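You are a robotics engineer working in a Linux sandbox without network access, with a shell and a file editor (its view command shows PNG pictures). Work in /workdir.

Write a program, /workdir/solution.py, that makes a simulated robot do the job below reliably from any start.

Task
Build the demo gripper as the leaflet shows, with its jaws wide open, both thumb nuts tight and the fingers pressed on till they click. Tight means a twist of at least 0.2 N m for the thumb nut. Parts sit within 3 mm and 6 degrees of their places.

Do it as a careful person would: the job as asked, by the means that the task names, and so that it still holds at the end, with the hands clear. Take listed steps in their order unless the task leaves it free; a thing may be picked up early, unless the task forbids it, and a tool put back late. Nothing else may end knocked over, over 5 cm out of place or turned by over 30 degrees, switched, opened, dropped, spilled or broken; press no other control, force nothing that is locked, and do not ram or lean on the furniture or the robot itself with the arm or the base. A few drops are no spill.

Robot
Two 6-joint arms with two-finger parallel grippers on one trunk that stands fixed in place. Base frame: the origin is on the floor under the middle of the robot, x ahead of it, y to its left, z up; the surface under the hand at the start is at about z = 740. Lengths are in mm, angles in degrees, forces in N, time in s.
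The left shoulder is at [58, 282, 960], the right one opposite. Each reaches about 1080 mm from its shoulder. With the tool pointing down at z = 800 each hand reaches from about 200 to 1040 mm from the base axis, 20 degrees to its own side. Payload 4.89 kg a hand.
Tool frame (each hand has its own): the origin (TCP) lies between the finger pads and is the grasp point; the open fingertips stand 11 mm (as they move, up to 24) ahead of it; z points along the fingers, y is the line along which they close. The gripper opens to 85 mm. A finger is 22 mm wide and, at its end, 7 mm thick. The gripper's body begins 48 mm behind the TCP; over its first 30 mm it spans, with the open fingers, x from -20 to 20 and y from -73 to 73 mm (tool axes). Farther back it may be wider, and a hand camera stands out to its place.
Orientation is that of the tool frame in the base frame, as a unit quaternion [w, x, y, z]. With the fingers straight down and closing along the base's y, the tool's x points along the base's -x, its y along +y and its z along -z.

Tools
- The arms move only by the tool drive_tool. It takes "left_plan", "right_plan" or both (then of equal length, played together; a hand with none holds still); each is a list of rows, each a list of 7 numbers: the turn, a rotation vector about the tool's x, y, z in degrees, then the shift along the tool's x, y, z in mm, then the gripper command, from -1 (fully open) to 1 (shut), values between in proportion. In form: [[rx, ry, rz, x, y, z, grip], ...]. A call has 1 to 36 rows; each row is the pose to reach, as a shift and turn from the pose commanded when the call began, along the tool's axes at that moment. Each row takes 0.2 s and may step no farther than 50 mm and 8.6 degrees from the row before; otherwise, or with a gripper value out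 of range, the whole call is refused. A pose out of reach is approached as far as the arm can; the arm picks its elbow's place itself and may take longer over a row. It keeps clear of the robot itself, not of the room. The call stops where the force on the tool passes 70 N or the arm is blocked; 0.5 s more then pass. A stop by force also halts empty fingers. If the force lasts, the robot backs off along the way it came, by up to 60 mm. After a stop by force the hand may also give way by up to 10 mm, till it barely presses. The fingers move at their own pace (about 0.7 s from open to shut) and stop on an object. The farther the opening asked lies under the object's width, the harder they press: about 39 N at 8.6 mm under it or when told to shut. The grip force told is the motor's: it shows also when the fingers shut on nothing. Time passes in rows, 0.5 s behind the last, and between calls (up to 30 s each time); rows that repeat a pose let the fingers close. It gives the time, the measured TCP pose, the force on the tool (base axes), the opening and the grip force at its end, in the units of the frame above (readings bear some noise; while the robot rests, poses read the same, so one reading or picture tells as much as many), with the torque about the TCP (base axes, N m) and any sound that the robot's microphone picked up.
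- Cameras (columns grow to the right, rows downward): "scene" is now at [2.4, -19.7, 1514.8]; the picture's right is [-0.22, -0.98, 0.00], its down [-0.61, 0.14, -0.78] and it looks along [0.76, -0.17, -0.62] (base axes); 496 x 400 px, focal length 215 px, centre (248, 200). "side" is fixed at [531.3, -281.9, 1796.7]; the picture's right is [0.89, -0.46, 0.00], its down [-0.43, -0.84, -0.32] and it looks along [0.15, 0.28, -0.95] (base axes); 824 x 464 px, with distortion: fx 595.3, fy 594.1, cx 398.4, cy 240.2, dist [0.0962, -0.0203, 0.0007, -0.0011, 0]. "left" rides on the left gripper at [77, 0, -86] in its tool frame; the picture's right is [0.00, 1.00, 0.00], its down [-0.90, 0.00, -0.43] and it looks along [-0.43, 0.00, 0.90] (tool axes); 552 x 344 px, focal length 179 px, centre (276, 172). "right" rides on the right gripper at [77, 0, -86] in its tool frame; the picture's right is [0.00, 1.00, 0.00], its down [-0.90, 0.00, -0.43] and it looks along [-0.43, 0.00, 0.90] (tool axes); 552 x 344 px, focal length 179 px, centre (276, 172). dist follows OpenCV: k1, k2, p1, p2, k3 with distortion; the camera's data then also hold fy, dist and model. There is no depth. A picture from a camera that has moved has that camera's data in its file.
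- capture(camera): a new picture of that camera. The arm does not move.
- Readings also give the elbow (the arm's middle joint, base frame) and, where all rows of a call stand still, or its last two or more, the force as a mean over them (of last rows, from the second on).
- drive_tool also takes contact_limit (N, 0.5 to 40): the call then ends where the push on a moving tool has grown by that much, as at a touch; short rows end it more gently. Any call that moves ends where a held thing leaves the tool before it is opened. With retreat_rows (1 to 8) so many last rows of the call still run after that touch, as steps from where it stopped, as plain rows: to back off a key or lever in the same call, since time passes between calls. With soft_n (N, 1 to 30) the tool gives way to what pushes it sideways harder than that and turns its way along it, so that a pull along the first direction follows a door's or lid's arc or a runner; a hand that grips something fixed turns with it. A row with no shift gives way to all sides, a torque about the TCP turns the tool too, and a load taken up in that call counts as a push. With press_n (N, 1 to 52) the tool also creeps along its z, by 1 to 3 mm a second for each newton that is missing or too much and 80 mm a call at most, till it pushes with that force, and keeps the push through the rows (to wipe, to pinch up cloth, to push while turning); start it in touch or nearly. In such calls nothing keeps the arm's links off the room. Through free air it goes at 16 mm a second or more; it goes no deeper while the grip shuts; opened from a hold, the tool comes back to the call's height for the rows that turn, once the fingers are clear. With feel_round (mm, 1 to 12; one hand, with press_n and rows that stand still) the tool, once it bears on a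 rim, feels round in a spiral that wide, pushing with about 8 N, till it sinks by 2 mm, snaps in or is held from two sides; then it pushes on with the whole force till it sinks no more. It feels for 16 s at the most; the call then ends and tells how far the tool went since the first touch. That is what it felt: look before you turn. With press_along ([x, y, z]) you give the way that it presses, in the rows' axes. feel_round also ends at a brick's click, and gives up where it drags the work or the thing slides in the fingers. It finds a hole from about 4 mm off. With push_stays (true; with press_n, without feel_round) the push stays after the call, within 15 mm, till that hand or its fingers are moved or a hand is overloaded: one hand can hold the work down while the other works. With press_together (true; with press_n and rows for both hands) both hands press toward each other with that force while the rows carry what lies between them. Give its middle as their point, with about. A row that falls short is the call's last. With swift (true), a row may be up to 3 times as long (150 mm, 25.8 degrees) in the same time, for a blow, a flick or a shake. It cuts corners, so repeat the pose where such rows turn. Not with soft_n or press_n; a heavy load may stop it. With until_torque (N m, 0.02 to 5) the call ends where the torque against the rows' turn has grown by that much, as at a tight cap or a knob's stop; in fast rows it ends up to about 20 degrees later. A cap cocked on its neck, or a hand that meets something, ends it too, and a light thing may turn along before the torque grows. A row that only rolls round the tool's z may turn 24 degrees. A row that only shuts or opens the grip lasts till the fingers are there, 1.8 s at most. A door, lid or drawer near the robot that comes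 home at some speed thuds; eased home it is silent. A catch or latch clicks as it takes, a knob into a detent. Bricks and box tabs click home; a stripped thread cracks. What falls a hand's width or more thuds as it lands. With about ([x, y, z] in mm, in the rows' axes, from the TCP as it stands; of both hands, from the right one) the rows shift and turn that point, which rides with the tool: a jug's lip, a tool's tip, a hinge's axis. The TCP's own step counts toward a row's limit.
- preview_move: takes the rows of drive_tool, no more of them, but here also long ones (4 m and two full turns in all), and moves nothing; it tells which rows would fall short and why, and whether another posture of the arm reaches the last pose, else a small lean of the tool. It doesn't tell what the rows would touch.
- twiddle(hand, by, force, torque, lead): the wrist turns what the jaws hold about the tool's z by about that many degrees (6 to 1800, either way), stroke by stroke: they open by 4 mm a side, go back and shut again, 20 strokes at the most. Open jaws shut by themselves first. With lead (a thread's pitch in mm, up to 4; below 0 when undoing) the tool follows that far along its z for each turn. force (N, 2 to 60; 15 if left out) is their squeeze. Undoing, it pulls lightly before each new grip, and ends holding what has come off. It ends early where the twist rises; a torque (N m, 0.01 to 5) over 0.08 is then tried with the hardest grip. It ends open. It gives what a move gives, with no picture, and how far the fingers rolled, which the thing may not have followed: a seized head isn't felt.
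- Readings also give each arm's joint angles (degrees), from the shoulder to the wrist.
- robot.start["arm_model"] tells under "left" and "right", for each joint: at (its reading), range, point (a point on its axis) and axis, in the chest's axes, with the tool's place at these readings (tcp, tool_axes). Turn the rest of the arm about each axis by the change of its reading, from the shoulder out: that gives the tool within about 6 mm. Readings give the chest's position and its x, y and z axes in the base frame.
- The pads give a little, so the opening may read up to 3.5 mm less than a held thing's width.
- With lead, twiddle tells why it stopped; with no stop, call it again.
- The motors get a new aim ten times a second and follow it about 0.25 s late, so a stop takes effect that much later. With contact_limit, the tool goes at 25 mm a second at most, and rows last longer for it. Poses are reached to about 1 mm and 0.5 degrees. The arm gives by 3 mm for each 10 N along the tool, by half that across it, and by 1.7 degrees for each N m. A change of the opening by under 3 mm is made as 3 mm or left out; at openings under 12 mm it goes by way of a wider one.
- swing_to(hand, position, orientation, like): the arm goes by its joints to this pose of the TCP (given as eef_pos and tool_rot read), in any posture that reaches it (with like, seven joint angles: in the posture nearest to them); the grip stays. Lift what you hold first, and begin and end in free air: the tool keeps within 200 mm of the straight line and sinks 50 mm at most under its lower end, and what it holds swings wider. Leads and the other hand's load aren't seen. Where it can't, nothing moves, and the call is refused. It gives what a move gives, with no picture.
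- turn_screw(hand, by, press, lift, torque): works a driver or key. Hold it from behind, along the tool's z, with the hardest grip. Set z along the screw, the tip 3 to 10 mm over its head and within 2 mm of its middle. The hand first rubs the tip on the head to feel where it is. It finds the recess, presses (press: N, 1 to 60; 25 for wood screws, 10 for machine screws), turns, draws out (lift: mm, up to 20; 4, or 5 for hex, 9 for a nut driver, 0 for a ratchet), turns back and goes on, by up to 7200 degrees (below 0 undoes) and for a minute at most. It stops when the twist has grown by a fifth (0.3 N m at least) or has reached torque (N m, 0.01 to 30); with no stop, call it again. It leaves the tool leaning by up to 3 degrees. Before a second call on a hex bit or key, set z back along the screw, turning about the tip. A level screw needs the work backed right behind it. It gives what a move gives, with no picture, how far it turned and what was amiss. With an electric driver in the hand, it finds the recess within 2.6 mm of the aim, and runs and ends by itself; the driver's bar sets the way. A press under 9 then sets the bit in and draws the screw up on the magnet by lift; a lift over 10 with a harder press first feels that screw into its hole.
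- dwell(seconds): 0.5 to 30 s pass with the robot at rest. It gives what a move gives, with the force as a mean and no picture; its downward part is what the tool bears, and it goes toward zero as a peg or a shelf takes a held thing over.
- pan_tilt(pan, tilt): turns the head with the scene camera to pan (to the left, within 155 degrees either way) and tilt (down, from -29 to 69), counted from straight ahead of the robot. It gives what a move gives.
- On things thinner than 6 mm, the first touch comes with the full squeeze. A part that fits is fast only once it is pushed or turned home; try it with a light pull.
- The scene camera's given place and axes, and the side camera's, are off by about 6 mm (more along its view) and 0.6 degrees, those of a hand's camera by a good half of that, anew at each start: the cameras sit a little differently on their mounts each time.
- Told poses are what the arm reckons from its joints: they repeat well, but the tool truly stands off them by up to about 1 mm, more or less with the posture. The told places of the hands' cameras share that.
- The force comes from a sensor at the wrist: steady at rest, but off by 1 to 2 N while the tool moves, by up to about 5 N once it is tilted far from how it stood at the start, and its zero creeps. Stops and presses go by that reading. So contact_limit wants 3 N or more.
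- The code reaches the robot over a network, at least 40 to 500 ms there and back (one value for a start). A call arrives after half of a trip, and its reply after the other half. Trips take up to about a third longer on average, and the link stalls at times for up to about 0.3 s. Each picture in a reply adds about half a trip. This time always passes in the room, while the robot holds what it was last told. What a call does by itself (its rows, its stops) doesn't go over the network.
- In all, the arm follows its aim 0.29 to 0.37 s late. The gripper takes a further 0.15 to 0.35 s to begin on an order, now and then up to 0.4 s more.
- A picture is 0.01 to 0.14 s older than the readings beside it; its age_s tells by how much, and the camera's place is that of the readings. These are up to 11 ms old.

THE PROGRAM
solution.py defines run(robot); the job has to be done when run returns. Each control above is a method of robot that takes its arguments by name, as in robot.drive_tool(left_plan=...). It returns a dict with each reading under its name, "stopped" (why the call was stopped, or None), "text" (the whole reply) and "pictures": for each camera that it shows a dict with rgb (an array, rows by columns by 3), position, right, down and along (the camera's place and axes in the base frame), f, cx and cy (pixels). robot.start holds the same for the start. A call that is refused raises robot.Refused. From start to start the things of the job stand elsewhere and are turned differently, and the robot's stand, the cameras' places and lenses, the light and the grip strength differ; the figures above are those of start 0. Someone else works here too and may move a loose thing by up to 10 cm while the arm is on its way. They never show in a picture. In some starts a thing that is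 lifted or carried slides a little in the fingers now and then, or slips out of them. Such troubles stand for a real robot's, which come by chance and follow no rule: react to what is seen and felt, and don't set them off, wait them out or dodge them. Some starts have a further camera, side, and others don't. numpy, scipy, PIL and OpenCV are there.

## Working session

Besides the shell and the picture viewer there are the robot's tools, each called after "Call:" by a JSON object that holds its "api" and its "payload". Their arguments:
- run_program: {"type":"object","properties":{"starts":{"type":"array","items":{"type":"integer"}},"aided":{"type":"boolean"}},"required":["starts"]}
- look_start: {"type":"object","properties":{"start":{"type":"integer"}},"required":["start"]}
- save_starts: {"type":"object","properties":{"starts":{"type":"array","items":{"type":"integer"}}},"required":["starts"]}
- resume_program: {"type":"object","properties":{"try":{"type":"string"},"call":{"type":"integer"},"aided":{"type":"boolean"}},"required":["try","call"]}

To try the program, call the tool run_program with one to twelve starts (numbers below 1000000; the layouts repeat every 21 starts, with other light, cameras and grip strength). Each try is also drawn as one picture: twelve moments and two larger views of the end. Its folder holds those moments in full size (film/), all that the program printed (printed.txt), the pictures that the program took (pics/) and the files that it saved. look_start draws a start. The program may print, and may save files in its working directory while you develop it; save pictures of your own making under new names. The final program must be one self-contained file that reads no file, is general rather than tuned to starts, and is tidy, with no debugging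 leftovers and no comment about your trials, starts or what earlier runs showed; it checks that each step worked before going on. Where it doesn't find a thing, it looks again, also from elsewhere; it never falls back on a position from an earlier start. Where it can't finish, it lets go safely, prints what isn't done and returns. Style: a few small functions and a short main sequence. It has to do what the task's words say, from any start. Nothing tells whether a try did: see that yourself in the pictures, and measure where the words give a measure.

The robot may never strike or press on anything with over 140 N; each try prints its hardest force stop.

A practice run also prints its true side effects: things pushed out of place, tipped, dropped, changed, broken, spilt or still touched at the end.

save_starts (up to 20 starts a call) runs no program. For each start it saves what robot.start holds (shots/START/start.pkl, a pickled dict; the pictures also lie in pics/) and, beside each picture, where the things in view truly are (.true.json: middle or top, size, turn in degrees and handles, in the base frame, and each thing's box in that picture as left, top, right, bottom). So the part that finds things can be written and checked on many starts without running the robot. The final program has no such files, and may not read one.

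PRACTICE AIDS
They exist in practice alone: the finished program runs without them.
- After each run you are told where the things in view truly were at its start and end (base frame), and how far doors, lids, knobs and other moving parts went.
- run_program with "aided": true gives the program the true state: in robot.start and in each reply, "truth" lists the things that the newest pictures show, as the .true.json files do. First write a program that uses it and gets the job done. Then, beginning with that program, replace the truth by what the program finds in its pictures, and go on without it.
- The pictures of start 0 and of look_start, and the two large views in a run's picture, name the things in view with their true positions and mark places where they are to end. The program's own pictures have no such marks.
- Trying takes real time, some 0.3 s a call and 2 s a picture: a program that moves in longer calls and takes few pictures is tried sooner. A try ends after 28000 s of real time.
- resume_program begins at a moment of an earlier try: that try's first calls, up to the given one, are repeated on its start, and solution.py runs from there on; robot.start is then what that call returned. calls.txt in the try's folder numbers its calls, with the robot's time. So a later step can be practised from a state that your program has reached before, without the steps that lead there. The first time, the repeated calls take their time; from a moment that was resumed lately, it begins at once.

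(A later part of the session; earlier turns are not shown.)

```bash
cd /workdir && sed -n '139,147p;168,174p' runs/018_start87/log.txt | sed 's/  */ /g' | cut -c1-250; echo; grep -n 'Move\|SETBACK\|prefit\|contact_limit' runs/018_start87/log.txt | grep -v 'pick \.' | sed 's/  */ /g' | cut -c1-230 | sed -n '36,80p'; echo;  sed -n '1378,1472p' runs/018_start86/log.txt | grep -v 'refit_\|note' | sed 's/  */ /g' | cut -c1-210
```

```text
 218.4 #86 -> <bush [796.7 -64.3 749.0] r[-118.4 -15.6 69.1] q0.64> 
 218.4 #86 next_move
 218.4 #86 -> Move(left <bush [796.7 -64.3 749.0] r[-118.4 -15.6 69.1] q0.64> w12+14 lean 25/62 twist -6/78 G[-16.7 -16.7 16.1] r[-108.2 -44.8 -94.9] -> [780.3 1.9 746.1] r[ 12.2 23.5 -143.1] False) 
 218.4 #86 pick . Move(left <bush [796.7 -64.3 749.0] r[-118.4 -15.6 69.1] q0.64> w12+14 lean 25/62 twist -6/78 G[-16.7 -16.7 16.1] r[-108.2 -44.8 -94.9] -> [780.3 1.9 746.1] r[ 12.2 23.5 -143.1] False)
 231.7 #90 look view34 l [760.8 -43.2 807.0] r[ 40.5 149.8 -9. ] TRUE bush [792.0, -61.0, 747.0] y-141.0 t108
 231.7 #90 prefit [0.2 0.3 -1.1] r[1.4 1.4 0.6] 0.7
 235.4 #92 . drive l {'contact_limit': 8} at [778.5, -53.1, 766.1] F [-2.0, -0.8, 3.2] M [0.1, 0.04, 0.04] w 25.5 g 0.0 
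 236.9 #93 !! SETBACK the bush is not between the pads as it should be
 236.9 #93 empty_hands .
 269.9 #107 -> Move(left <bush [797.1 -63.6 749.0] r[-118.9 -22.1 72.6] q0.60> w12+14 lean 25/62 twist 1/78 G[-16.7 -16.7 16.1] r[-108.2 -44.8 -94.9] -> [780.3 1.9 746.1] r[ 12.2 23.5 -143.1] False) 
 269.9 #107 pick . Move(left <bush [797.1 -63.6 749.0] r[-118.9 -22.1 72.6] q0.60> w12+14 lean 25/62 twist 1/78 G[-16.7 -16.7 16.1] r[-108.2 -44.8 -94.9] -> [780.3 1.9 746.1] r[ 12.2 23.5 -143.1] False)
 281.4 #110 look view40 l [759.5 -46.4 807.7] r[ 32.1 151.7 -7.3] TRUE bush [792.0, -61.0, 747.0] y-139.0 t107
 281.4 #110 prefit [-0.2 0.5 -0.6] r[2.6 2.6 1.2] 0.63
 285.3 #112 . drive l {'contact_limit': 8} at [777.5, -53.9, 765.9] F [-0.8, -0.1, 1.5] M [0.05, -0.06, 0.07] w 24.8 g 0.1 
 287.4 #113 !! SETBACK the bush is not between the pads as it should be
 287.4 #113 empty_hands .

307: 538.1 #212 -> Move(left <body [793.0 105.8 740.0] r[ 0. 0. -0.1] q0.71> w58+14 lean 0/0 twist 14/23 G[-28.0 0.0 45.4] r[ -0. -180. -0.] -> [793.0 -34.2 740.0] r[ 0. 0. -0.1] False) 
310: 544.3 #214 prefit [-0.1 0.6 0.0] r[ 0. 0. -0.1] 0.62
311: 548.7 #216 . drive l {'contact_limit': 8} at [765.6, 105.3, 784.5] F [0.1, 0.1, 0.2] M [-0.03, 0.02, 0.02] w 72.1 g 0.1 
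312: 550.8 #217 slide_body . Move(left <body [792.9 106.4 740.0] r[ 0. 0. -0.2] q0.71> w58+14 lean 0/0 twist 14/23 G[-28.0 0.0 45.4] r[ -0. -180. -0.] -> [793.0 -34.2 740.0] r[ 0. 0. -0.1] False)
342: 601.4 #238 -> Move(left <bush [783.6 162.1 751.2] r[155.8 90.2 -0. ] q0.70> w18+14 lean 45/27 twist 24/-2 G[-9.9 -9.9 -13.0] r[ -52.4 -21.7 -126.5] -> [685.1 138.6 749.0] r[-119.1 -31.9 77.8] False) 
345: 608.5 #240 prefit [2.9 2.2 0.0] r[-0. 0. -0.] 0.79
346: 612.4 #242 . drive l {'contact_limit': 8} at [773.6, 159.2, 763.9] F [-1.6, -1.0, 3.4] M [-0.01, 0.11, 0.09] w 32.5 g 0.1 
348: 614.1 #244 prefit [-0.2 0.6 0.0] r[0. 0. 0.1] 0.6
353: 621.6 #248 . drive l {'contact_limit': 5} at [693.4, 137.1, 766.7] F [-0.8, 0.1, 3.2] M [-0.04, 0.02, 0.0] w 17.8 g 34.6 
365: 641.5 #258 -> Move(left <bush [689.1 141.4 749.0] r[-118.4 -45.2 84.3] q0.57> w12+14 lean 25/62 twist 11/59 G[-16.7 -16.7 16.1] r[-108.2 -44.8 -94.9] -> [680.3 121.9 746.1] r[ 12.2 23.5 -143.1] False) 
368: 648.5 #260 prefit [0.3 0.3 -1.3] r[2.2 2.2 1. ] 0.6
369: 652.4 #262 . drive l {'contact_limit': 8} at [668.0, 144.3, 765.8] F [0.9, 0.4, 2.3] M [-0.08, 0.04, -0.03] w 26.2 g 0.4 
371: 654.1 #264 prefit [0.6 0.2 -1.6] r[-0. -0. -0.] 0.68
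375: 655.7 #265 !! SETBACK the bush slipped out of the left hand
416: 717.0 #283 -> Move(left <bush [692.6 140.8 749.0] r[-118.7 -41.4 82.5] q0.65> w12+14 lean 25/62 twist 7/59 G[-16.7 -16.7 16.1] r[-108.2 -44.8 -94.9] -> [680.3 121.9 746.1] r[ 12.2 23.5 -143.1] False) 
419: 723.9 #285 prefit [0.2 0.2 -0.9] r[0.9 0.9 0.4] 0.65
420: 727.8 #287 . drive l {'contact_limit': 8} at [671.6, 143.6, 765.8] F [0.1, -1.5, 3.1] M [0.07, 0.07, 0.05] w 26.2 g 0.3 
422: 730.1 #288 !! SETBACK the bush is not between the pads as it should be
442: 755.5 #300 -> Move(left <bush [696.9 131.7 749.0] r[-118.8 -20.5 71.8] q0.58> w12+14 lean 25/62 twist -13/59 G[-16.7 -16.7 16.1] r[-108.2 -44.8 -94.9] -> [680.3 121.9 746.1] r[ 12.2 23.5 -143.1] False) 
445: 763.1 #302 prefit [0.4 0.3 -1.6] r[1.3 1.3 0.6] 0.62
446: 766.8 #304 . drive l {'contact_limit': 8} at [679.3, 142.1, 766.1] F [-0.2, -0.6, 1.1] M [0.08, 0.0, 0.04] w 26.2 g 0.1 
447: 768.7 #305 !! SETBACK the bush is not between the pads as it should be
467: 793.6 #317 -> Move(left <bush [697.2 132.4 749.0] r[-118.8 -19.8 71.4] q0.58> w12+14 lean 25/62 twist -14/59 G[-16.7 -16.7 16.1] r[-108.2 -44.8 -94.9] -> [680.3 121.9 746.1] r[ 12.2 23.5 -143.1] False) 
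470: 801.1 #319 prefit [0.2 0.2 -0.9] r[0.5 0.5 0.2] 0.67
471: 805.0 #321 . drive l {'contact_limit': 8} at [678.9, 141.9, 766.1] F [-0.9, -0.6, 1.3] M [0.07, -0.06, 0.08] w 25.9 g 0.1 
472: 806.5 #322 !! SETBACK the bush is not between the pads as it should be

2161.7 #809 -> True [0.2 0.7 0.1] r[ 2.2 -0.7 0.6] w22.0 
2165.9 #811 . drive r {'contact_limit': 5} at [704.5, -284.2, 766.1] F [-1.2, 0.4, 0.4] M [-0.16, -0.07, 0.18] w 22.0 g 40.7 stopped in row 6 (right hand): the force on the tool changed by as much as was asked;
2169.3 #813 locate . finger
2174.9 #815 look view260 r [699.3 -299.9 886.0] r[ 2. 179.9 0.1] 
2174.9 #815 -> (<finger [698.7 -300.1 740.0] r[ 0. 0. -20.1] q0.62>, <finger [773.7 -373.8 740.0] r[ 0. 0. 102.5] q0.39>) 
2174.9 #815 examine . right <finger [698.7 -300.1 740.0] r[ 0. 0. -20.1] q0.62>
2180.8 #817 look view261 r [700.4 -300.7 885.7] r[-128.6 -125.9 -0.1] 
2185.2 #819 look view262 r [700.2 -300.6 886.5] r[ -1.9 -179.9 -0.4] 
2189.7 #821 look view263 r [700.2 -300.8 885.6] r[ 125.6 -128.7 -0.1] 
2189.7 #821 -> True (5.6s)
2189.7 #821 -> <finger [698.4 -300.4 740.0] r[ 0. 0. -19.4] q0.60> (7.2s)
2189.7 #821 next_move
2189.7 #821 -> Move(right <finger [698.4 -300.4 740.0] r[ 0. 0. -19.4] q0.60> w22+14 lean 0/0 twist -18/62 G[-0.0 0.0 34.1] r[ 0. 180. 0.] -> [815.6 -159.1 805.5] r[ 0. 0. 71.] True) 
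2189.7 #821 pick . Move(right <finger [698.4 -300.4 740.0] r[ 0. 0. -19.4] q0.60> w22+14 lean 0/0 twist -18/62 G[-0.0 0.0 34.1] r[ 0. 180. 0.] -> [815.6 -159.1 805.5] r[ 0. 0. 71.] True)
2200.4 #823 look view264 r [698.3 -300.4 832.2] r[ 30.2 177.4 -0.2] 
2200.4 #823 prefit [0.1 0.2 0.0] r[ 0. 0. -1.] 0.59
2204.9 #825 . drive r {'contact_limit': 8} at [698.8, -300.3, 774.3] F [0.9, 0.3, 0.0] M [-0.05, 0.12, -0.01] w 36.0 g 0.0 
2206.7 #827 look view265 r [698.7 -300.3 774.2] r[ 32. 177.1 -0.2] 
2206.7 #827 prefit [-0.1 -0.1 0.0] r[0. 0. 0.2] 0.57
2206.7 #827 mount . right finger [-49.2 0.0 65.5] r[0. 0. 0.]
2211.0 #829 look view266 r [815.6 -159.8 872.6] r[-104. 146.5 0.2] TRUE finger [814.0, -166.0, 838.0] y71.0 t3 finger [773.0, -372.0, 771.0] y101.0 t0 INHAND [ 7.9 -0.4 31.3]
2211.0 #829 -> False [-5.3 -0.1 -33.3] r[-0.1 -1.2 1.2] w20.0 
2211.0 #829 !! SETBACK the finger has slid too far between the pads
2211.0 #829 empty_hands .
2211.0 #829 put_back . right
2222.5 #831 . drive r {'contact_limit': 4} at [698.2, -299.1, 806.5] F [0.5, 0.0, -0.2] M [0.01, 0.07, 0.0] w 20.0 g 40.5 stopped in row 29 (right hand): the force on the tool changed by as much as was asked; t
2225.1 #833 check_body .
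2228.6 #835 look view267 r [831.2 -112.6 895.0] r[ 19.5 -178.5 0.6] 
2228.6 #835 -> True <body [831.2 -113.9 740.0] r[ 0. 0. 70.9] q0.68> 
2228.6 #835 -> (<finger [772.8 -373.7 740.0] r[ 0. 0. 99.] q0.35>) 
2228.6 #835 install . finger 1
2228.6 #835 locate . finger
2233.3 #837 look view268 r [772.5 -372.6 884.9] r[ 11.1 179.4 0.3] 
2233.3 #837 -> True <body [831.9 -113.7 740.0] r[ 0. 0. 70.8] q0.64> 
2233.3 #837 -> (<finger [689.4 -298.0 740.0] r[ 0. 0. -20.4] q0.61>, <finger [773.1 -373.3 740.0] r[ 0. 0. 101.2] q0.56>) 
2233.3 #837 examine . right <finger [773.1 -373.3 740.0] r[ 0. 0. 101.2] q0.56>
2239.1 #839 look view269 r [773.5 -371.8 886.4] r[134.4 119.7 0.2] 
2243.5 #841 look view270 r [772.3 -372.3 886.2] r[ -11.3 -179.4 -0.2] 
2248.0 #843 look view271 r [772.3 -372.2 885.6] r[ 119.3 -134.6 0.3] 
2248.0 #843 -> True (4.1s)
2248.0 #843 -> <finger [772.8 -373.6 740.0] r[ 0. 0. 100.] q0.52> (5.5s)
2248.0 #843 next_move
2248.0 #843 -> Move(right <finger [772.8 -373.6 740.0] r[ 0. 0. 100.] q0.52> w22+14 lean 0/0 twist 107/61 G[-0.0 0.0 34.1] r[ 0. 180. 0.] -> [816.0 -159.2 805.5] r[ 0. 0. 70.8] True) 
2248.0 #843 pick . Move(right <finger [772.8 -373.6 740.0] r[ 0. 0. 100.] q0.52> w22+14 lean 0/0 twist 107/61 G[-0.0 0.0 34.1] r[ 0. 180. 0.] -> [816.0 -159.2 805.5] r[ 0. 0. 70.8] True)
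2255.1 #845 look view272 r [773.7 -372.9 832.4] r[ 138. -115.6 -0.1] 
2255.1 #845 prefit [0.2 0.2 0.0] r[0. 0. 0.2] 0.58
2259.5 #847 . drive r {'contact_limit': 8} at [772.7, -373.0, 773.9] F [1.3, -0.2, -0.3] M [0.01, 0.19, 0.01] w 36.0 g 0.0 
2261.3 #849 look view273 r [772.8 -373.5 774.0] r[-138. 115.6 0. ] 
2261.3 #849 prefit [0.2 -0.1 0.0] r[ 0. 0. -0.5] 0.64
2261.3 #849 mount . right finger [-49.2 0.0 65.5] r[0. 0. 0.]
2265.2 #851 look view274 r [814.7 -159.4 871.1] r[-104.9 146. 0.1] TRUE finger [691.0, -298.0, 771.0] y-20.0 t0 finger [815.0, -157.0, 869.0] y71.0 t0 INHAND [-0.6 0.4 -0.8]
2265.2 #851 -> True [0.3 0.1 0.1] r[-0. 0. -0.4] w22.0 
2265.2 #851 -> True <body [831.3 -114.0 740.0] r[ 0. 0. 70.8] q0.63> 
2267.4 #852 lower . right [815.4 -159.8 839.5] r[-104.8 146.3 0. ] finger
2270.2 #853 . drive r {'contact_limit': 6} at [814.8, -159.2, 854.9] F [0.9, -0.1, 0.6] M [0.03, 0.13, 0.03] w 22.0 g 41.2 stopped in row 11 (right hand): the force on the tool changed by as much as was asked; 
2271.4 #854 . drive r {'contact_limit': 6} at [815.8, -159.3, 854.6] F [0.6, 0.1, 0.1] M [-0.01, 0.09, 0.01] w 22.0 g 40.7 stopped in row 3 (right hand): the force on the tool changed by as much as was asked; t
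2288.8 #855 . drive r {'press_n': 8, 'feel_round': 3} at [815.2, -156.0, 854.9] F [-3.3, -1.3, 8.0] M [0.1, 0.04, 0.05] w 22.0 g 40.8 {'the right tool went since the first touch': [-0.3, 3.2, 0.0]}
2288.8 #855 .1] | right_elbow: [378.0, -358.9, 1235.2] | right joints allow a turn about the tool's z of: [230.0, -110.0] | the right tool went since the first touch: [-0.3, 3.2, 0.0] | chest position: [-0.3, 0
2288.8 #855 -> False [-3.2 1.3 -15.4] r[-0.1 0.4 0.5] 
2290.2 #856 . drive r {} at [816.1, -159.5, 868.4] F [0.4, 0.2, -1.3] M [-0.03, 0.04, -0.01] w 22.0 g 40.4 
2291.2 #857 . drive r {} at [815.4, -159.5, 871.6] F [0.5, -0.3, -1.0] M [0.04, 0.07, 0.01] w 22.0 g 40.4 
2291.2 #858 look view275 r [815.3 -160.0 871.7] r[ 104.7 -146.3 -0.6] TRUE finger [691.0, -298.0, 771.0] y-20.0 t0 finger [816.0, -158.0, 869.0] y71.0 t0 INHAND [-0.4 -0.1 -0.3]
2291.2 #858 -> True [0.3 0.1 0.1] r[-0. 0. -0.4] w22.0 
2291.2 #858 -> True <body [831.2 -113.9 740.0] r[ 0. 0. 70.9] q0.66> 
2293.6 #859 lower . right [815.4 -159.7 839.5] r[-105. 146.2 0. ] finger
2296.4 #860 . drive r {'contact_limit': 6} at [815.4, -159.6, 854.8] F [1.1, -0.4, 0.2] M [0.06, 0.22, 0.01] w 22.0 g 41.0 stopped in row 11 (right hand): the force on the tool changed by as much as was asked; 
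2297.8 #861 . drive r {'contact_limit': 6} at [815.5, -159.5, 854.7] F [1.0, -0.3, 0.5] M [0.03, 0.13, 0.01] w 22.0 g 40.6 stopped in row 4 (right hand): the force on the tool changed by as much as was asked; t
2315.2 #862 . drive r {'press_n': 8, 'feel_round': 3} at [818.2, -158.6, 854.6] F [-1.5, 2.5, 7.0] M [0.07, 0.17, 0.0] w 22.0 g 40.7 {'the right tool went since the first touch': [2.8, 0.7, -0.1]}
2315.2 #862 ht_elbow: [377.8, -360.9, 1236.0] | right joints allow a turn about the tool's z of: [230.0, -110.0] | the right tool went since the first touch: [2.8, 0.7, -0.1] | chest position: [-0.2, 0.1, 960.0
2315.2 #862 -> False [-1.6 -2.4 -15.1] r[-0.2 -0.5 0.6] 
2316.4 #863 . drive r {} at [815.1, -161.1, 868.5] F [0.6, -0.3, -1.2] M [0.03, 0.09, 0.01] w 22.0 g 41.3 
2317.4 #864 . drive r {} at [815.8, -158.7, 871.4] F [0.3, -0.1, -1.3] M [0.01, 0.05, -0.01] w 22.0 g 40.7 
2317.4 #865 look view276 r [815.6 -159.4 871.8] r[ 105. -146.2 -0.3] TRUE finger [691.0, -298.0, 771.0] y-20.0 t0 finger [816.0, -157.0, 869.0] y71.0 t0 INHAND [-0.7 0.3 -0.2]
2317.4 #865 -> True [0.3 0.1 0.1] r[-0. 0. -0.4] w22.0 
2317.4 #865 -> True <body [831.2 -114.0 740.0] r[ 0. 0. 71.1] q0.63> 
2319.6 #866 lower . right [815.5 -159.8 839.5] r[-105.2 146.1 0. ] finger
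2322.3 #867 . drive r {'contact_limit': 6} at [815.9, -159.5, 854.7] F [0.6, -0.6, 0.3] M [0.04, 0.12, 0.02] w 22.0 g 41.4 stopped in row 11 (right hand): the force on the tool changed by as much as was asked; 
2323.8 #868 . drive r {'contact_limit': 6} at [815.8, -159.4, 854.7] F [0.5, -0.5, 0.6] M [0.05, 0.1, 0.01] w 22.0 g 40.5 stopped in row 4 (right hand): the force on the tool changed by as much as was asked; th
2341.2 #869 . drive r {'press_n': 8, 'feel_round': 3} at [818.5, -159.0, 854.6] F [-2.0, 2.9, 7.9] M [0.14, 0.08, 0.03] w 22.0 g 40.9 {'the right tool went since the first touch': [2.7, 0.5, -0.1]}
2341.2 #869 ht_elbow: [379.1, -361.0, 1234.1] | right joints allow a turn about the tool's z of: [230.0, -110.0] | the right tool went since the first touch: [2.7, 0.5, -0.1] | chest position: [-0.3, 0.1, 960.0
2341.2 #869 -> False [-1.2 -2.6 -15.3] r[-0.4 -0.2 0.5] 
2341.2 #869 !! SETBACK the finger does not go on
```

```bash
cd /workdir; wc -l src/*.py; cat src/a_geo.py
```

```text
  253 src/a_geo.py
  160 src/b_vis.py
  246 src/c_find.py
  124 src/d_hand.py
  370 src/e_bench.py
  446 src/f_job.py
   17 src/y_drop.py
  121 src/z_dev.py
 1737 total
"""Builds the demo gripper: bush, pinion, two racks, cover, two thumb nuts, two fingers.

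Every part has a small solid model whose edges are fitted to the pictures of the
hand cameras. Poses are 4x4 matrices; lengths are in mm and angles in degrees.
"""
from collections import namedtuple
from copy import copy
from functools import cached_property, lru_cache
from itertools import product

import cv2
import numpy as np
from scipy.ndimage import gaussian_filter, maximum_filter1d
from scipy.spatial import ConvexHull, KDTree
from scipy.spatial.transform import Rotation

TABLE = 740.0
inv = np.linalg.inv


# ---------------------------------------------------------------- geometry

def unit(v):
    v = np.asarray(v, float)
    return v / np.maximum(np.linalg.norm(v, axis=-1, keepdims=True), 1e-12)


def wrap(angle, period=360.0):
    return (angle + period / 2) % period - period / 2


def nudge(d):
    """The pose given by a shift d[:3] and a rotation vector d[3:]."""
    T = np.eye(4)
    T[:3, :3] = cv2.Rodrigues(np.radians(np.asarray(d[3:], float)))[0]
    T[:3, 3] = d[:3]
    return T


def pose(at=(0, 0, 0), yaw=0.0, pitch=0.0, roll=0.0):
    return nudge([*at, 0, 0, yaw]) @ nudge([0, 0, 0, 0, pitch, 0]) @ nudge([0, 0, 0, roll, 0, 0])


def shift(x=0.0, y=0.0, z=0.0):
    T = np.eye(4)
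    T[:3, 3] = x, y, z
    return T


def up(T, by):
    return shift(z=by) @ T


def turn_of(T):
    return Rotation.from_matrix(T[:3, :3]).as_rotvec(degrees=True)


def yaw_of(T):
    return np.degrees(np.arctan2(T[..., 1, 0] - T[..., 0, 1], T[..., 0, 0] + T[..., 1, 1]))


def tilt_of(T):
    return np.degrees(np.arccos(np.clip(T[..., 2, 2], -1, 1)))


def apply(T, points):
    return np.asarray(points, float) @ T[:3, :3].T + T[:3, 3]


def apart(A, B):
    """Distance of two poses along the table."""
    return np.linalg.norm(A[:2, 3] - B[:2, 3])


DOWN = pose(pitch=180)
MOUNT = pose((76.7, 0, -86.3), yaw=90, roll=-25.5)


class Prism:
    """A convex solid, or the rim of a hole, between two outlines.

    edges names what is looked for in pictures: the lower rim, the upper rim, the sides.
    """

    def __init__(self, low, z0, z1, high=None, edges='lus', hole=False, frame=np.eye(4)):
        self.recipe, self.frame, n = (low, z0, z1, high, edges, hole), frame, len(low)
        a = apply(frame, np.c_[low, np.full(n, z0)])
        b = apply(frame, np.c_[low if high is None else high, np.full(n, z1)])
        a2, b2 = np.roll(a, -1, 0), np.roll(b, -1, 0)
        sides, flat = unit(np.cross(b2 - a, b - a2)), np.zeros((n, 3))
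        self.normals = np.vstack([sides, -frame[:3, 2], frame[:3, 2]])
        self.offsets = (self.normals * np.vstack([a, a[0], b[0]])).sum(1)
        self.corners, self.hole = np.vstack([a, b]), hole
        rims = {'l': (a, a2, flat, flat), 'u': (b, b2, flat, flat),
                's': (a, b, sides, np.roll(sides, 1, 0)) if n > 12 else (a, b, flat, flat)}
        self.edges = [rims[k] for k in edges]

    def moved(self, T):
        return Prism(*self.recipe, T @ self.frame)

    def holds(self, points):
        return (points @ self.normals.T < self.offsets).all(-1)

    def hides(self, points, eye):
        h0 = points @ self.normals.T - self.offsets + 0.12
        h1 = eye @ self.normals.T - self.offsets + 0.12
        t = h0 / np.where(h0 == h1, 1e-9, h0 - h1)
        enter = np.where(h0 > 0, np.where(h1 > 0, 2, t), 0).max(1)
        return enter < np.where((h0 <= 0) & (h1 > 0), t, 1).min(1)


def box(x0, x1, y0, y1, z0, z1, **options):
    return Prism([(x0, y0), (x1, y0), (x1, y1), (x0, y1)], z0, z1, **options)


def disc(r, z0, z1, y=0.0, **options):
    a = np.radians(np.arange(7.5, 360, 15))
    return Prism(np.c_[r * np.cos(a), y + r * np.sin(a)], z0, z1, **options)


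class Shape:
    """A union of prisms, with sample points along its edges."""

    def __init__(self, prisms, step=1.5):
        self.prisms, self.solids = prisms, [p for p in prisms if not p.hole]
        self.corners = np.vstack([p.corners for p in self.solids])
        self.middle = (self.corners.min(0) + self.corners.max(0)) / 2
        self.radius = np.linalg.norm(self.corners - self.middle, axis=1).max()
        samples = [self.sample(p, *rim, step) for p in prisms for rim in p.edges]
        if samples:
            self.points, self.along, self.face1, self.face2 = map(np.vstack, zip(*samples))

    def sample(self, prism, a, b, face1, face2, step):
        """Points along the edges a-b, without those on seams or inside the union."""
        count = np.maximum(1, np.round(np.linalg.norm(b - a, axis=1) / step)).astype(int)
        k = np.repeat(np.arange(len(a)), count)
        t = np.concatenate([(np.arange(c) + 0.5) / c for c in count])
        points, along = a[k] + (b - a)[k] * t[:, None], unit(b - a)[k]
        u = unit(np.cross(along, (0.31, 0.53, 0.79)))
        angle = np.radians(np.arange(0, 360, 10))[:, None, None]
        ring = points + 0.2 * (np.cos(angle) * u + np.sin(angle) * np.cross(along, u))
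        full = np.any([s.holds(ring) for s in self.solids], 0).mean(0)
        keep = prism.hole | (full < prism.holds(ring).mean(0) + 0.02) | ((abs(full - 0.5) > 0.04) & (full < 0.9))
        return points[keep], along[keep], face1[k][keep], face2[k][keep]

    def hides(self, points, eye):
        hidden = np.zeros(len(points), bool)
        rays = unit(points - eye)
        near = np.linalg.norm(np.cross(rays, self.middle - eye), axis=1) < self.radius
        if near.any():
            hidden[near] = np.any([s.hides(points[near], eye) for s in self.solids], 0)
        return hidden

    def filling(self, step):
        """The points of a grid that lie within the shape."""
        low, high = self.corners.min(0), self.corners.max(0)
        grid = np.mgrid[tuple(slice(a + step / 2, b, step) for a, b in zip(low, high))].reshape(3, -1).T
        return grid[np.any([s.holds(grid) for s in self.solids], 0)]

    @cached_property
    def cloud(self):
        return np.vstack([self.points, self.corners, self.filling(5)])

    def gap(self, T, points):
        """The least distance from the shape at T to any of these points; below zero, one is within it."""
        local = apply(inv(T), points)
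        return min((s.normals @ local.T - s.offsets[:, None]).max(0).min(initial=99) for s in self.solids)

    def lowest(self, T):
        return (T[..., 2, :3] @ self.corners.T).min(-1) + T[..., 2, 3]

    def seen_from(self, eye):
        to = eye - self.points
        i = np.flatnonzero((self.face1 * to).sum(1) * (self.face2 * to).sum(1) <= 0)
        return i[~self.hides(self.points[i], eye)]


# ---------------------------------------------------------------- the parts

def body_shape():
    prisms = [box(-75, 75, -50, 50, 0, 8), box(-63.6, 63.6, -28.7, 28.7, 18, 45),
              box(-18.4, 18.4, -14.5, 14.5, 45, 47, edges='u'), disc(3, 47, 58.3)]
    for half in pose(), pose(yaw=180):
        prisms += [box(-63.6, 63.6, 23.3, 28.7, 45, 50.1, frame=half),
                   box(58.6, 63.6, -23.3, 23.3, 45, 59.5, frame=half),
                   box(-9.6, 9.6, 29.1, 44.5, 27, 59.7, frame=half),
                   disc(2.95, 59.7, 78.2, 37.1, frame=half)]
    return Shape(prisms, 2)


def bush_shape():
    return Shape([disc(9, 0, 1.8, edges='u'), disc(5.95, 1.8, 11.2),
                  disc(3.2, 0, 12, edges='u', hole=True)])


def pinion_shape():
    tooth = [(9.4, -1.6), (14, -0.55), (14, 0.55), (9.4, 1.6)]
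    return Shape([disc(9.8, 0, 9.6, edges='u'), disc(6.25, 0, 9.6, edges='u', hole=True)]
                 + [Prism(tooth, 0, 9.2, edges='u', frame=pose(yaw=30 * i)) for i in range(12)])


def rack_shape():
    post = np.array([(-6, -6), (6, -6), (6, 3), (3, 6), (-6, 6)])
    tooth = [(-2.4, -14.5), (2.4, -14.5), (0.73, -10), (-0.73, -10)]
    return Shape([box(-8.85, 59.05, -22.75, -14.5, 0, 14.9), box(-8.85, 8.9, -14.5, 8.85, 0, 14.9),
                  Prism(post, 14.9, 35.3, edges='ls'), Prism(post, 35.3, 37, post * 0.82, edges='lu')]
                 + [Prism(tooth, 0, 14.9, edges='u', frame=shift(14.45 + 2 * np.pi * i)) for i in range(7)])


def cover_shape():
    prisms = [box(-64, 64, -28.9, 28.9, 0, 4.8), disc(11, 4.8, 19.8)]
    for half in pose(), pose(yaw=180):
        prisms += [box(-9.85, 9.85, 28.9, 45, 0, 4.8, frame=half),
                   box(22, 56.25, -6.75, 6.75, 0, 4.8, edges='u', hole=True, frame=half),
                   disc(3.4, 0, 4.8, 37.1, edges='u', hole=True, frame=half)]
    return Shape(prisms, 2)


def nut_shape():
    return Shape([disc(12.5, 5, 15), disc(7, 0, 5, edges=''), disc(3.45, 0, 15, edges='u', hole=True)])


def finger_shape():
    def outline(x0, x1, y, c=1.55):
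        return [(x0 + c, -y), (x1 - c, -y), (x1, c - y), (x1, y - c), (x1 - c, y), (x0 + c, y), (x0, y - c), (x0, c - y)]
    foot = outline(-11, 11, 11)
    return Shape([Prism(foot, 0, 24, edges='ls'), Prism(foot, 24, 62, outline(2, 11.1, 9)),
                  box(10, 13.9, -7.7, 7.7, 34.4, 60.4)])


def fingertip(width):
    """How far the robot's fingertips stand ahead of the TCP at this opening."""
    return 11 + 0.97 * (np.sqrt(57 ** 2 - (width / 2 - 5.4) ** 2) - 43.2)


def jaws_shape(width, edges=''):
    """The robot's own finger pads and the links behind them, in the tool frame."""
    tip, y = fingertip(width), width / 2 + 0.4
    pad = [(-10.8, tip - 37.3), (10.8, tip - 37.3), (10.8, tip - 3.4), (7.4, tip), (-7.4, tip), (-10.8, tip - 3.4)]
    prisms = []
    for half in pose(), pose(yaw=180):
        prisms += [Prism(pad, y, y + 6.6, edges=edges, frame=half @ pose(roll=90)),
                   box(-8, 8, y + 6.7, y + 13, tip - 37, tip - 2, edges='', frame=half),
                   box(-20, 20, y + 1, 75, -90, tip - 52, edges='', frame=half),
                   box(-14, 14, y + 6.7, y + 36, tip - 52, tip - 36, edges='', frame=half)]
    return Shape(prisms + [box(-20, 20, -75, 75, -90, -48, edges='')])


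@lru_cache(None)
def hand_shape(width):
    """The jaws with all that stands behind them: the gripper's base, the wrist and the camera."""
    return Shape(jaws_shape(width).prisms + [box(-45, 45, -73, 73, -190, -80, edges=''),
                                             box(45, 100, -24, 24, -130, -78, edges='')])
```

```bash
cd /workdir; cat src/b_vis.py
```

```text
# ---------------------------------------------------------------- fitting models to pictures

class View:
    """A picture of a hand camera, with the tool's pose and what the hand hides."""

    def __init__(self, picture, hand):
        told = shift(*picture['position'] + hand.bias)
        told[:3, :3] = Rotation.from_matrix(np.c_[picture['right'], picture['down'], picture['along']]).as_matrix()
        self.hand, self.tool, self.width = hand, told @ inv(MOUNT), hand.width
        self.jaws = jaws_shape(hand.width)
        self.screens = [(self.jaws, self.tool)]
        self.f, self.centre = picture['f'], np.array([picture['cx'], picture['cy']]) - 0.5
        self.rgb = np.asarray(picture['rgb'], np.float32)
        self.size = np.array(self.rgb.shape[1::-1])
        soft = cv2.GaussianBlur(self.rgb, (0, 0), 0.6)
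        self.slopes = [cv2.Scharr(soft, -1, *d, scale=1 / 32) for d in ((1, 0), (0, 1))]
        self.level = cv2.GaussianBlur(self.rgb.mean(2), (0, 0), 3) + 25

    @property
    def camera(self):
        return self.tool @ self.hand.mount

    def pixels(self, in_camera):
        return self.centre + self.f * in_camera[..., :2] / np.maximum(in_camera[..., 2:], 1)

    def inside(self, uv, margin=3):
        return ((uv > margin) & (uv < self.size - 1 - margin)).all(-1)

    def on_level(self, uv, z):
        """Where the rays through these pixels meet the height z."""
        rays = np.concatenate([(uv - self.centre) / self.f, np.ones_like(uv[..., :1])], -1) @ self.camera[:3, :3].T
        eye = self.camera[:3, 3]
        return eye + rays * (z - eye[2]) / np.minimum(rays[..., 2:], -0.05)

    def silhouette(self, shape, T):
        mask, C = np.zeros(self.size[::-1], np.uint8), inv(self.camera) @ T
        for solid in shape.solids:
            uv = np.round(8 * self.pixels(apply(C, solid.corners))).astype(np.int32)
            cv2.fillConvexPoly(mask, cv2.convexHull(uv), 1, shift=3)
        return mask > 0

    def share_seen(self, shape, T):
        """The share of a shape that is within the picture and not behind the hand."""
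        points = apply(T, shape.points[::5])
        hidden = self.jaws.hides(apply(inv(self.tool), points), self.hand.mount[:3, 3])
        return np.mean(self.inside(self.pixels(apply(inv(self.camera), points))) & ~hidden)

    @staticmethod
    def sample(image, uv, how=cv2.INTER_LINEAR):
        return cv2.remap(image, uv.astype(np.float32), None, how, borderMode=cv2.BORDER_REPLICATE)

    def outline(self, shape, C, screens=()):
        """The visible edge points of a shape at C (camera frame), their pixels and normals."""
        i = shape.seen_from(inv(C)[:3, 3])
        points = apply(C, shape.points[i])
        uv = self.pixels(points)
        along = self.pixels(points + 0.1 * shape.along[i] @ C[:3, :3].T) - uv
        keep = self.inside(uv) & (np.linalg.norm(along, axis=1) > 2 / np.maximum(points[:, 2], 1))
        for screen, T in screens:
            S = inv(T) @ self.camera
            keep[keep] = ~screen.hides(apply(S, points[keep]), S[:3, 3])
        return shape.points[i][keep], uv[keep], unit(along[keep])[:, ::-1] * (1, -1)

    def edge_near(self, uv, normal, reach):
        """How far along each normal the likeliest edge lies, and how clear it is (0 to 1)."""
        if not len(uv):
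            return np.zeros(0), np.zeros(0)
        s = np.arange(-reach - 0.5, reach + 0.51, 0.5)
        n = normal[:, None]
        line = uv[:, None] + s[:, None] * n
        g = sum(self.sample(slope, line + k * n[..., ::-1] * (1, -1), cv2.INTER_CUBIC) * n[..., axis, None]
                for axis, slope in enumerate(self.slopes) for k in (-0.8, 0, 0.8)) / 3
        g = np.sqrt((g ** 2).mean(2)) / self.sample(self.level, uv[:, None])
        peak = (g[:, 1:-1] >= g[:, :-2]) & (g[:, 1:-1] > g[:, 2:])
        worth = peak * np.sqrt(g[:, 1:-1]) * np.exp(-(s[1:-1] / reach) ** 2)
        i, j = np.arange(len(uv)), worth.argmax(1) + 1
        a, b, c = g[i, j - 1], g[i, j], g[i, j + 1]
        clear = peak.any(1) * np.clip((b - 0.012) / 0.04, 0, 1)
        return np.where(clear > 0, s[j] + 0.25 * (a - c) / np.minimum(a - 2 * b + c, -1e-9), 0), clear


def align(scene, spread, reaches):
    """Finds the numbers x that lay the models on the pictures' edges.

    scene(x) lists (view, shape, pose in the camera frame, screens); spread tells how
    far each number is likely to be from zero. Returns x and the share of edges met.
    """
    spread = np.asarray(spread, float)
    free = np.flatnonzero(spread)
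    x, score = np.zeros(len(spread)), 0.0
    for reach in reaches:
        marks = []
        for view, shape, C, screens in scene(x):
            points, uv, normal = view.outline(shape, C, screens)
            offset, clear = view.edge_near(uv, normal, reach)
            marks.append((points, uv + offset[:, None] * normal, normal, clear))
        clear = np.concatenate([m[3] for m in marks])
        if len(clear) < 8:
            return x, 0.0

        def errors(x):
            return np.concatenate([((view.pixels(apply(C, points)) - found) * normal).sum(1)
                                   for (view, _, C, _), (points, found, normal, _) in zip(scene(x), marks)])
        e = r = errors(x)
        J = np.stack([(errors(x + 0.01 * np.eye(len(x))[k]) - e) / 0.01 for k in free], 1)
        prior = spread[free] ** -2
        for _ in range(6):
            w = clear / (1 + (r / (0.3 * reach)) ** 2)
            step = -np.linalg.solve(J.T @ (J * w[:, None]) + np.diag(prior), J.T @ (w * e) + prior * x[free])
            r = e + J @ step
        x[free] += step
        score = np.mean(clear * np.exp(-(r / 0.8) ** 2))
    return x, score


def fit(views, shape, T, spread, reaches=(4, 2.5, 1.5, 1.5), screens=(), pivot=None):
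    """Refines the pose T of a shape; spread holds the likely shifts and turns in the pivot's axes."""
    if pivot is None:
        pivot = shift(*apply(T, shape.middle))
    after = inv(pivot) @ T
    sights = [(view, inv(view.camera) @ pivot, [*view.screens, *screens]) for view in views]
    x, score = align(lambda x: [(view, shape, before @ nudge(x) @ after, hiders) for view, before, hiders in sights],
                     spread, reaches)
    return pivot @ nudge(x) @ after, score


def match(views, shape, T, screens=()):
    """The score of a shape just as it is posed."""
    return fit(views, shape, T, [0, 0, 0.01, 0, 0, 0], (1.5,), screens)[1]


def best_fit(views, shape, starts, spread, **options):
    """The best of the fits from several starts; the first start wins a near tie."""
    fits = [fit(views, shape, T, spread, **options) for T in starts]
    return max(fits, key=lambda found: found[1] + 0.03 * (found is fits[0]))


def mount_from_pads(view):
    """The camera's true mount, from where it sees the hand's own pads."""
    pads = jaws_shape(view.width, 'lus')

    def refined(first):
        d, score = align(lambda d: [(view, pads, inv(first @ nudge(d)), ())], [5, 5, 5, 0.2, 0.2, 0.2], (8, 5, 3, 2, 1.5))
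        return score, first @ nudge(d)
    starts = product(range(-12, 13, 4), range(-12, 13, 4), range(-15, 16, 5))
    return max((refined(shift(*start) @ MOUNT) for start in starts), key=lambda found: found[0])[1]


def mount_from_views(views, shape, T):
    """Refines a camera's mount and the pose of a shape that it saw from several sides."""
    pads, first = jaws_shape(views[0].width, 'lus'), views[0].hand.mount

    def scene(x):
        C = inv(first @ nudge(x[:6]))
        return [item for view in views for item in (
            (view, pads, C, ()), (view, shape, C @ inv(view.tool) @ T @ nudge(x[6:]), view.screens))]
    x, score = align(scene, [1, 1, 1, 0.3, 0.3, 0.3, 3, 3, 2, 0, 0, 2], (4, 3, 2, 1.5, 1.5))
    return first @ nudge(x[:6]), T @ nudge(x[6:]), score
```

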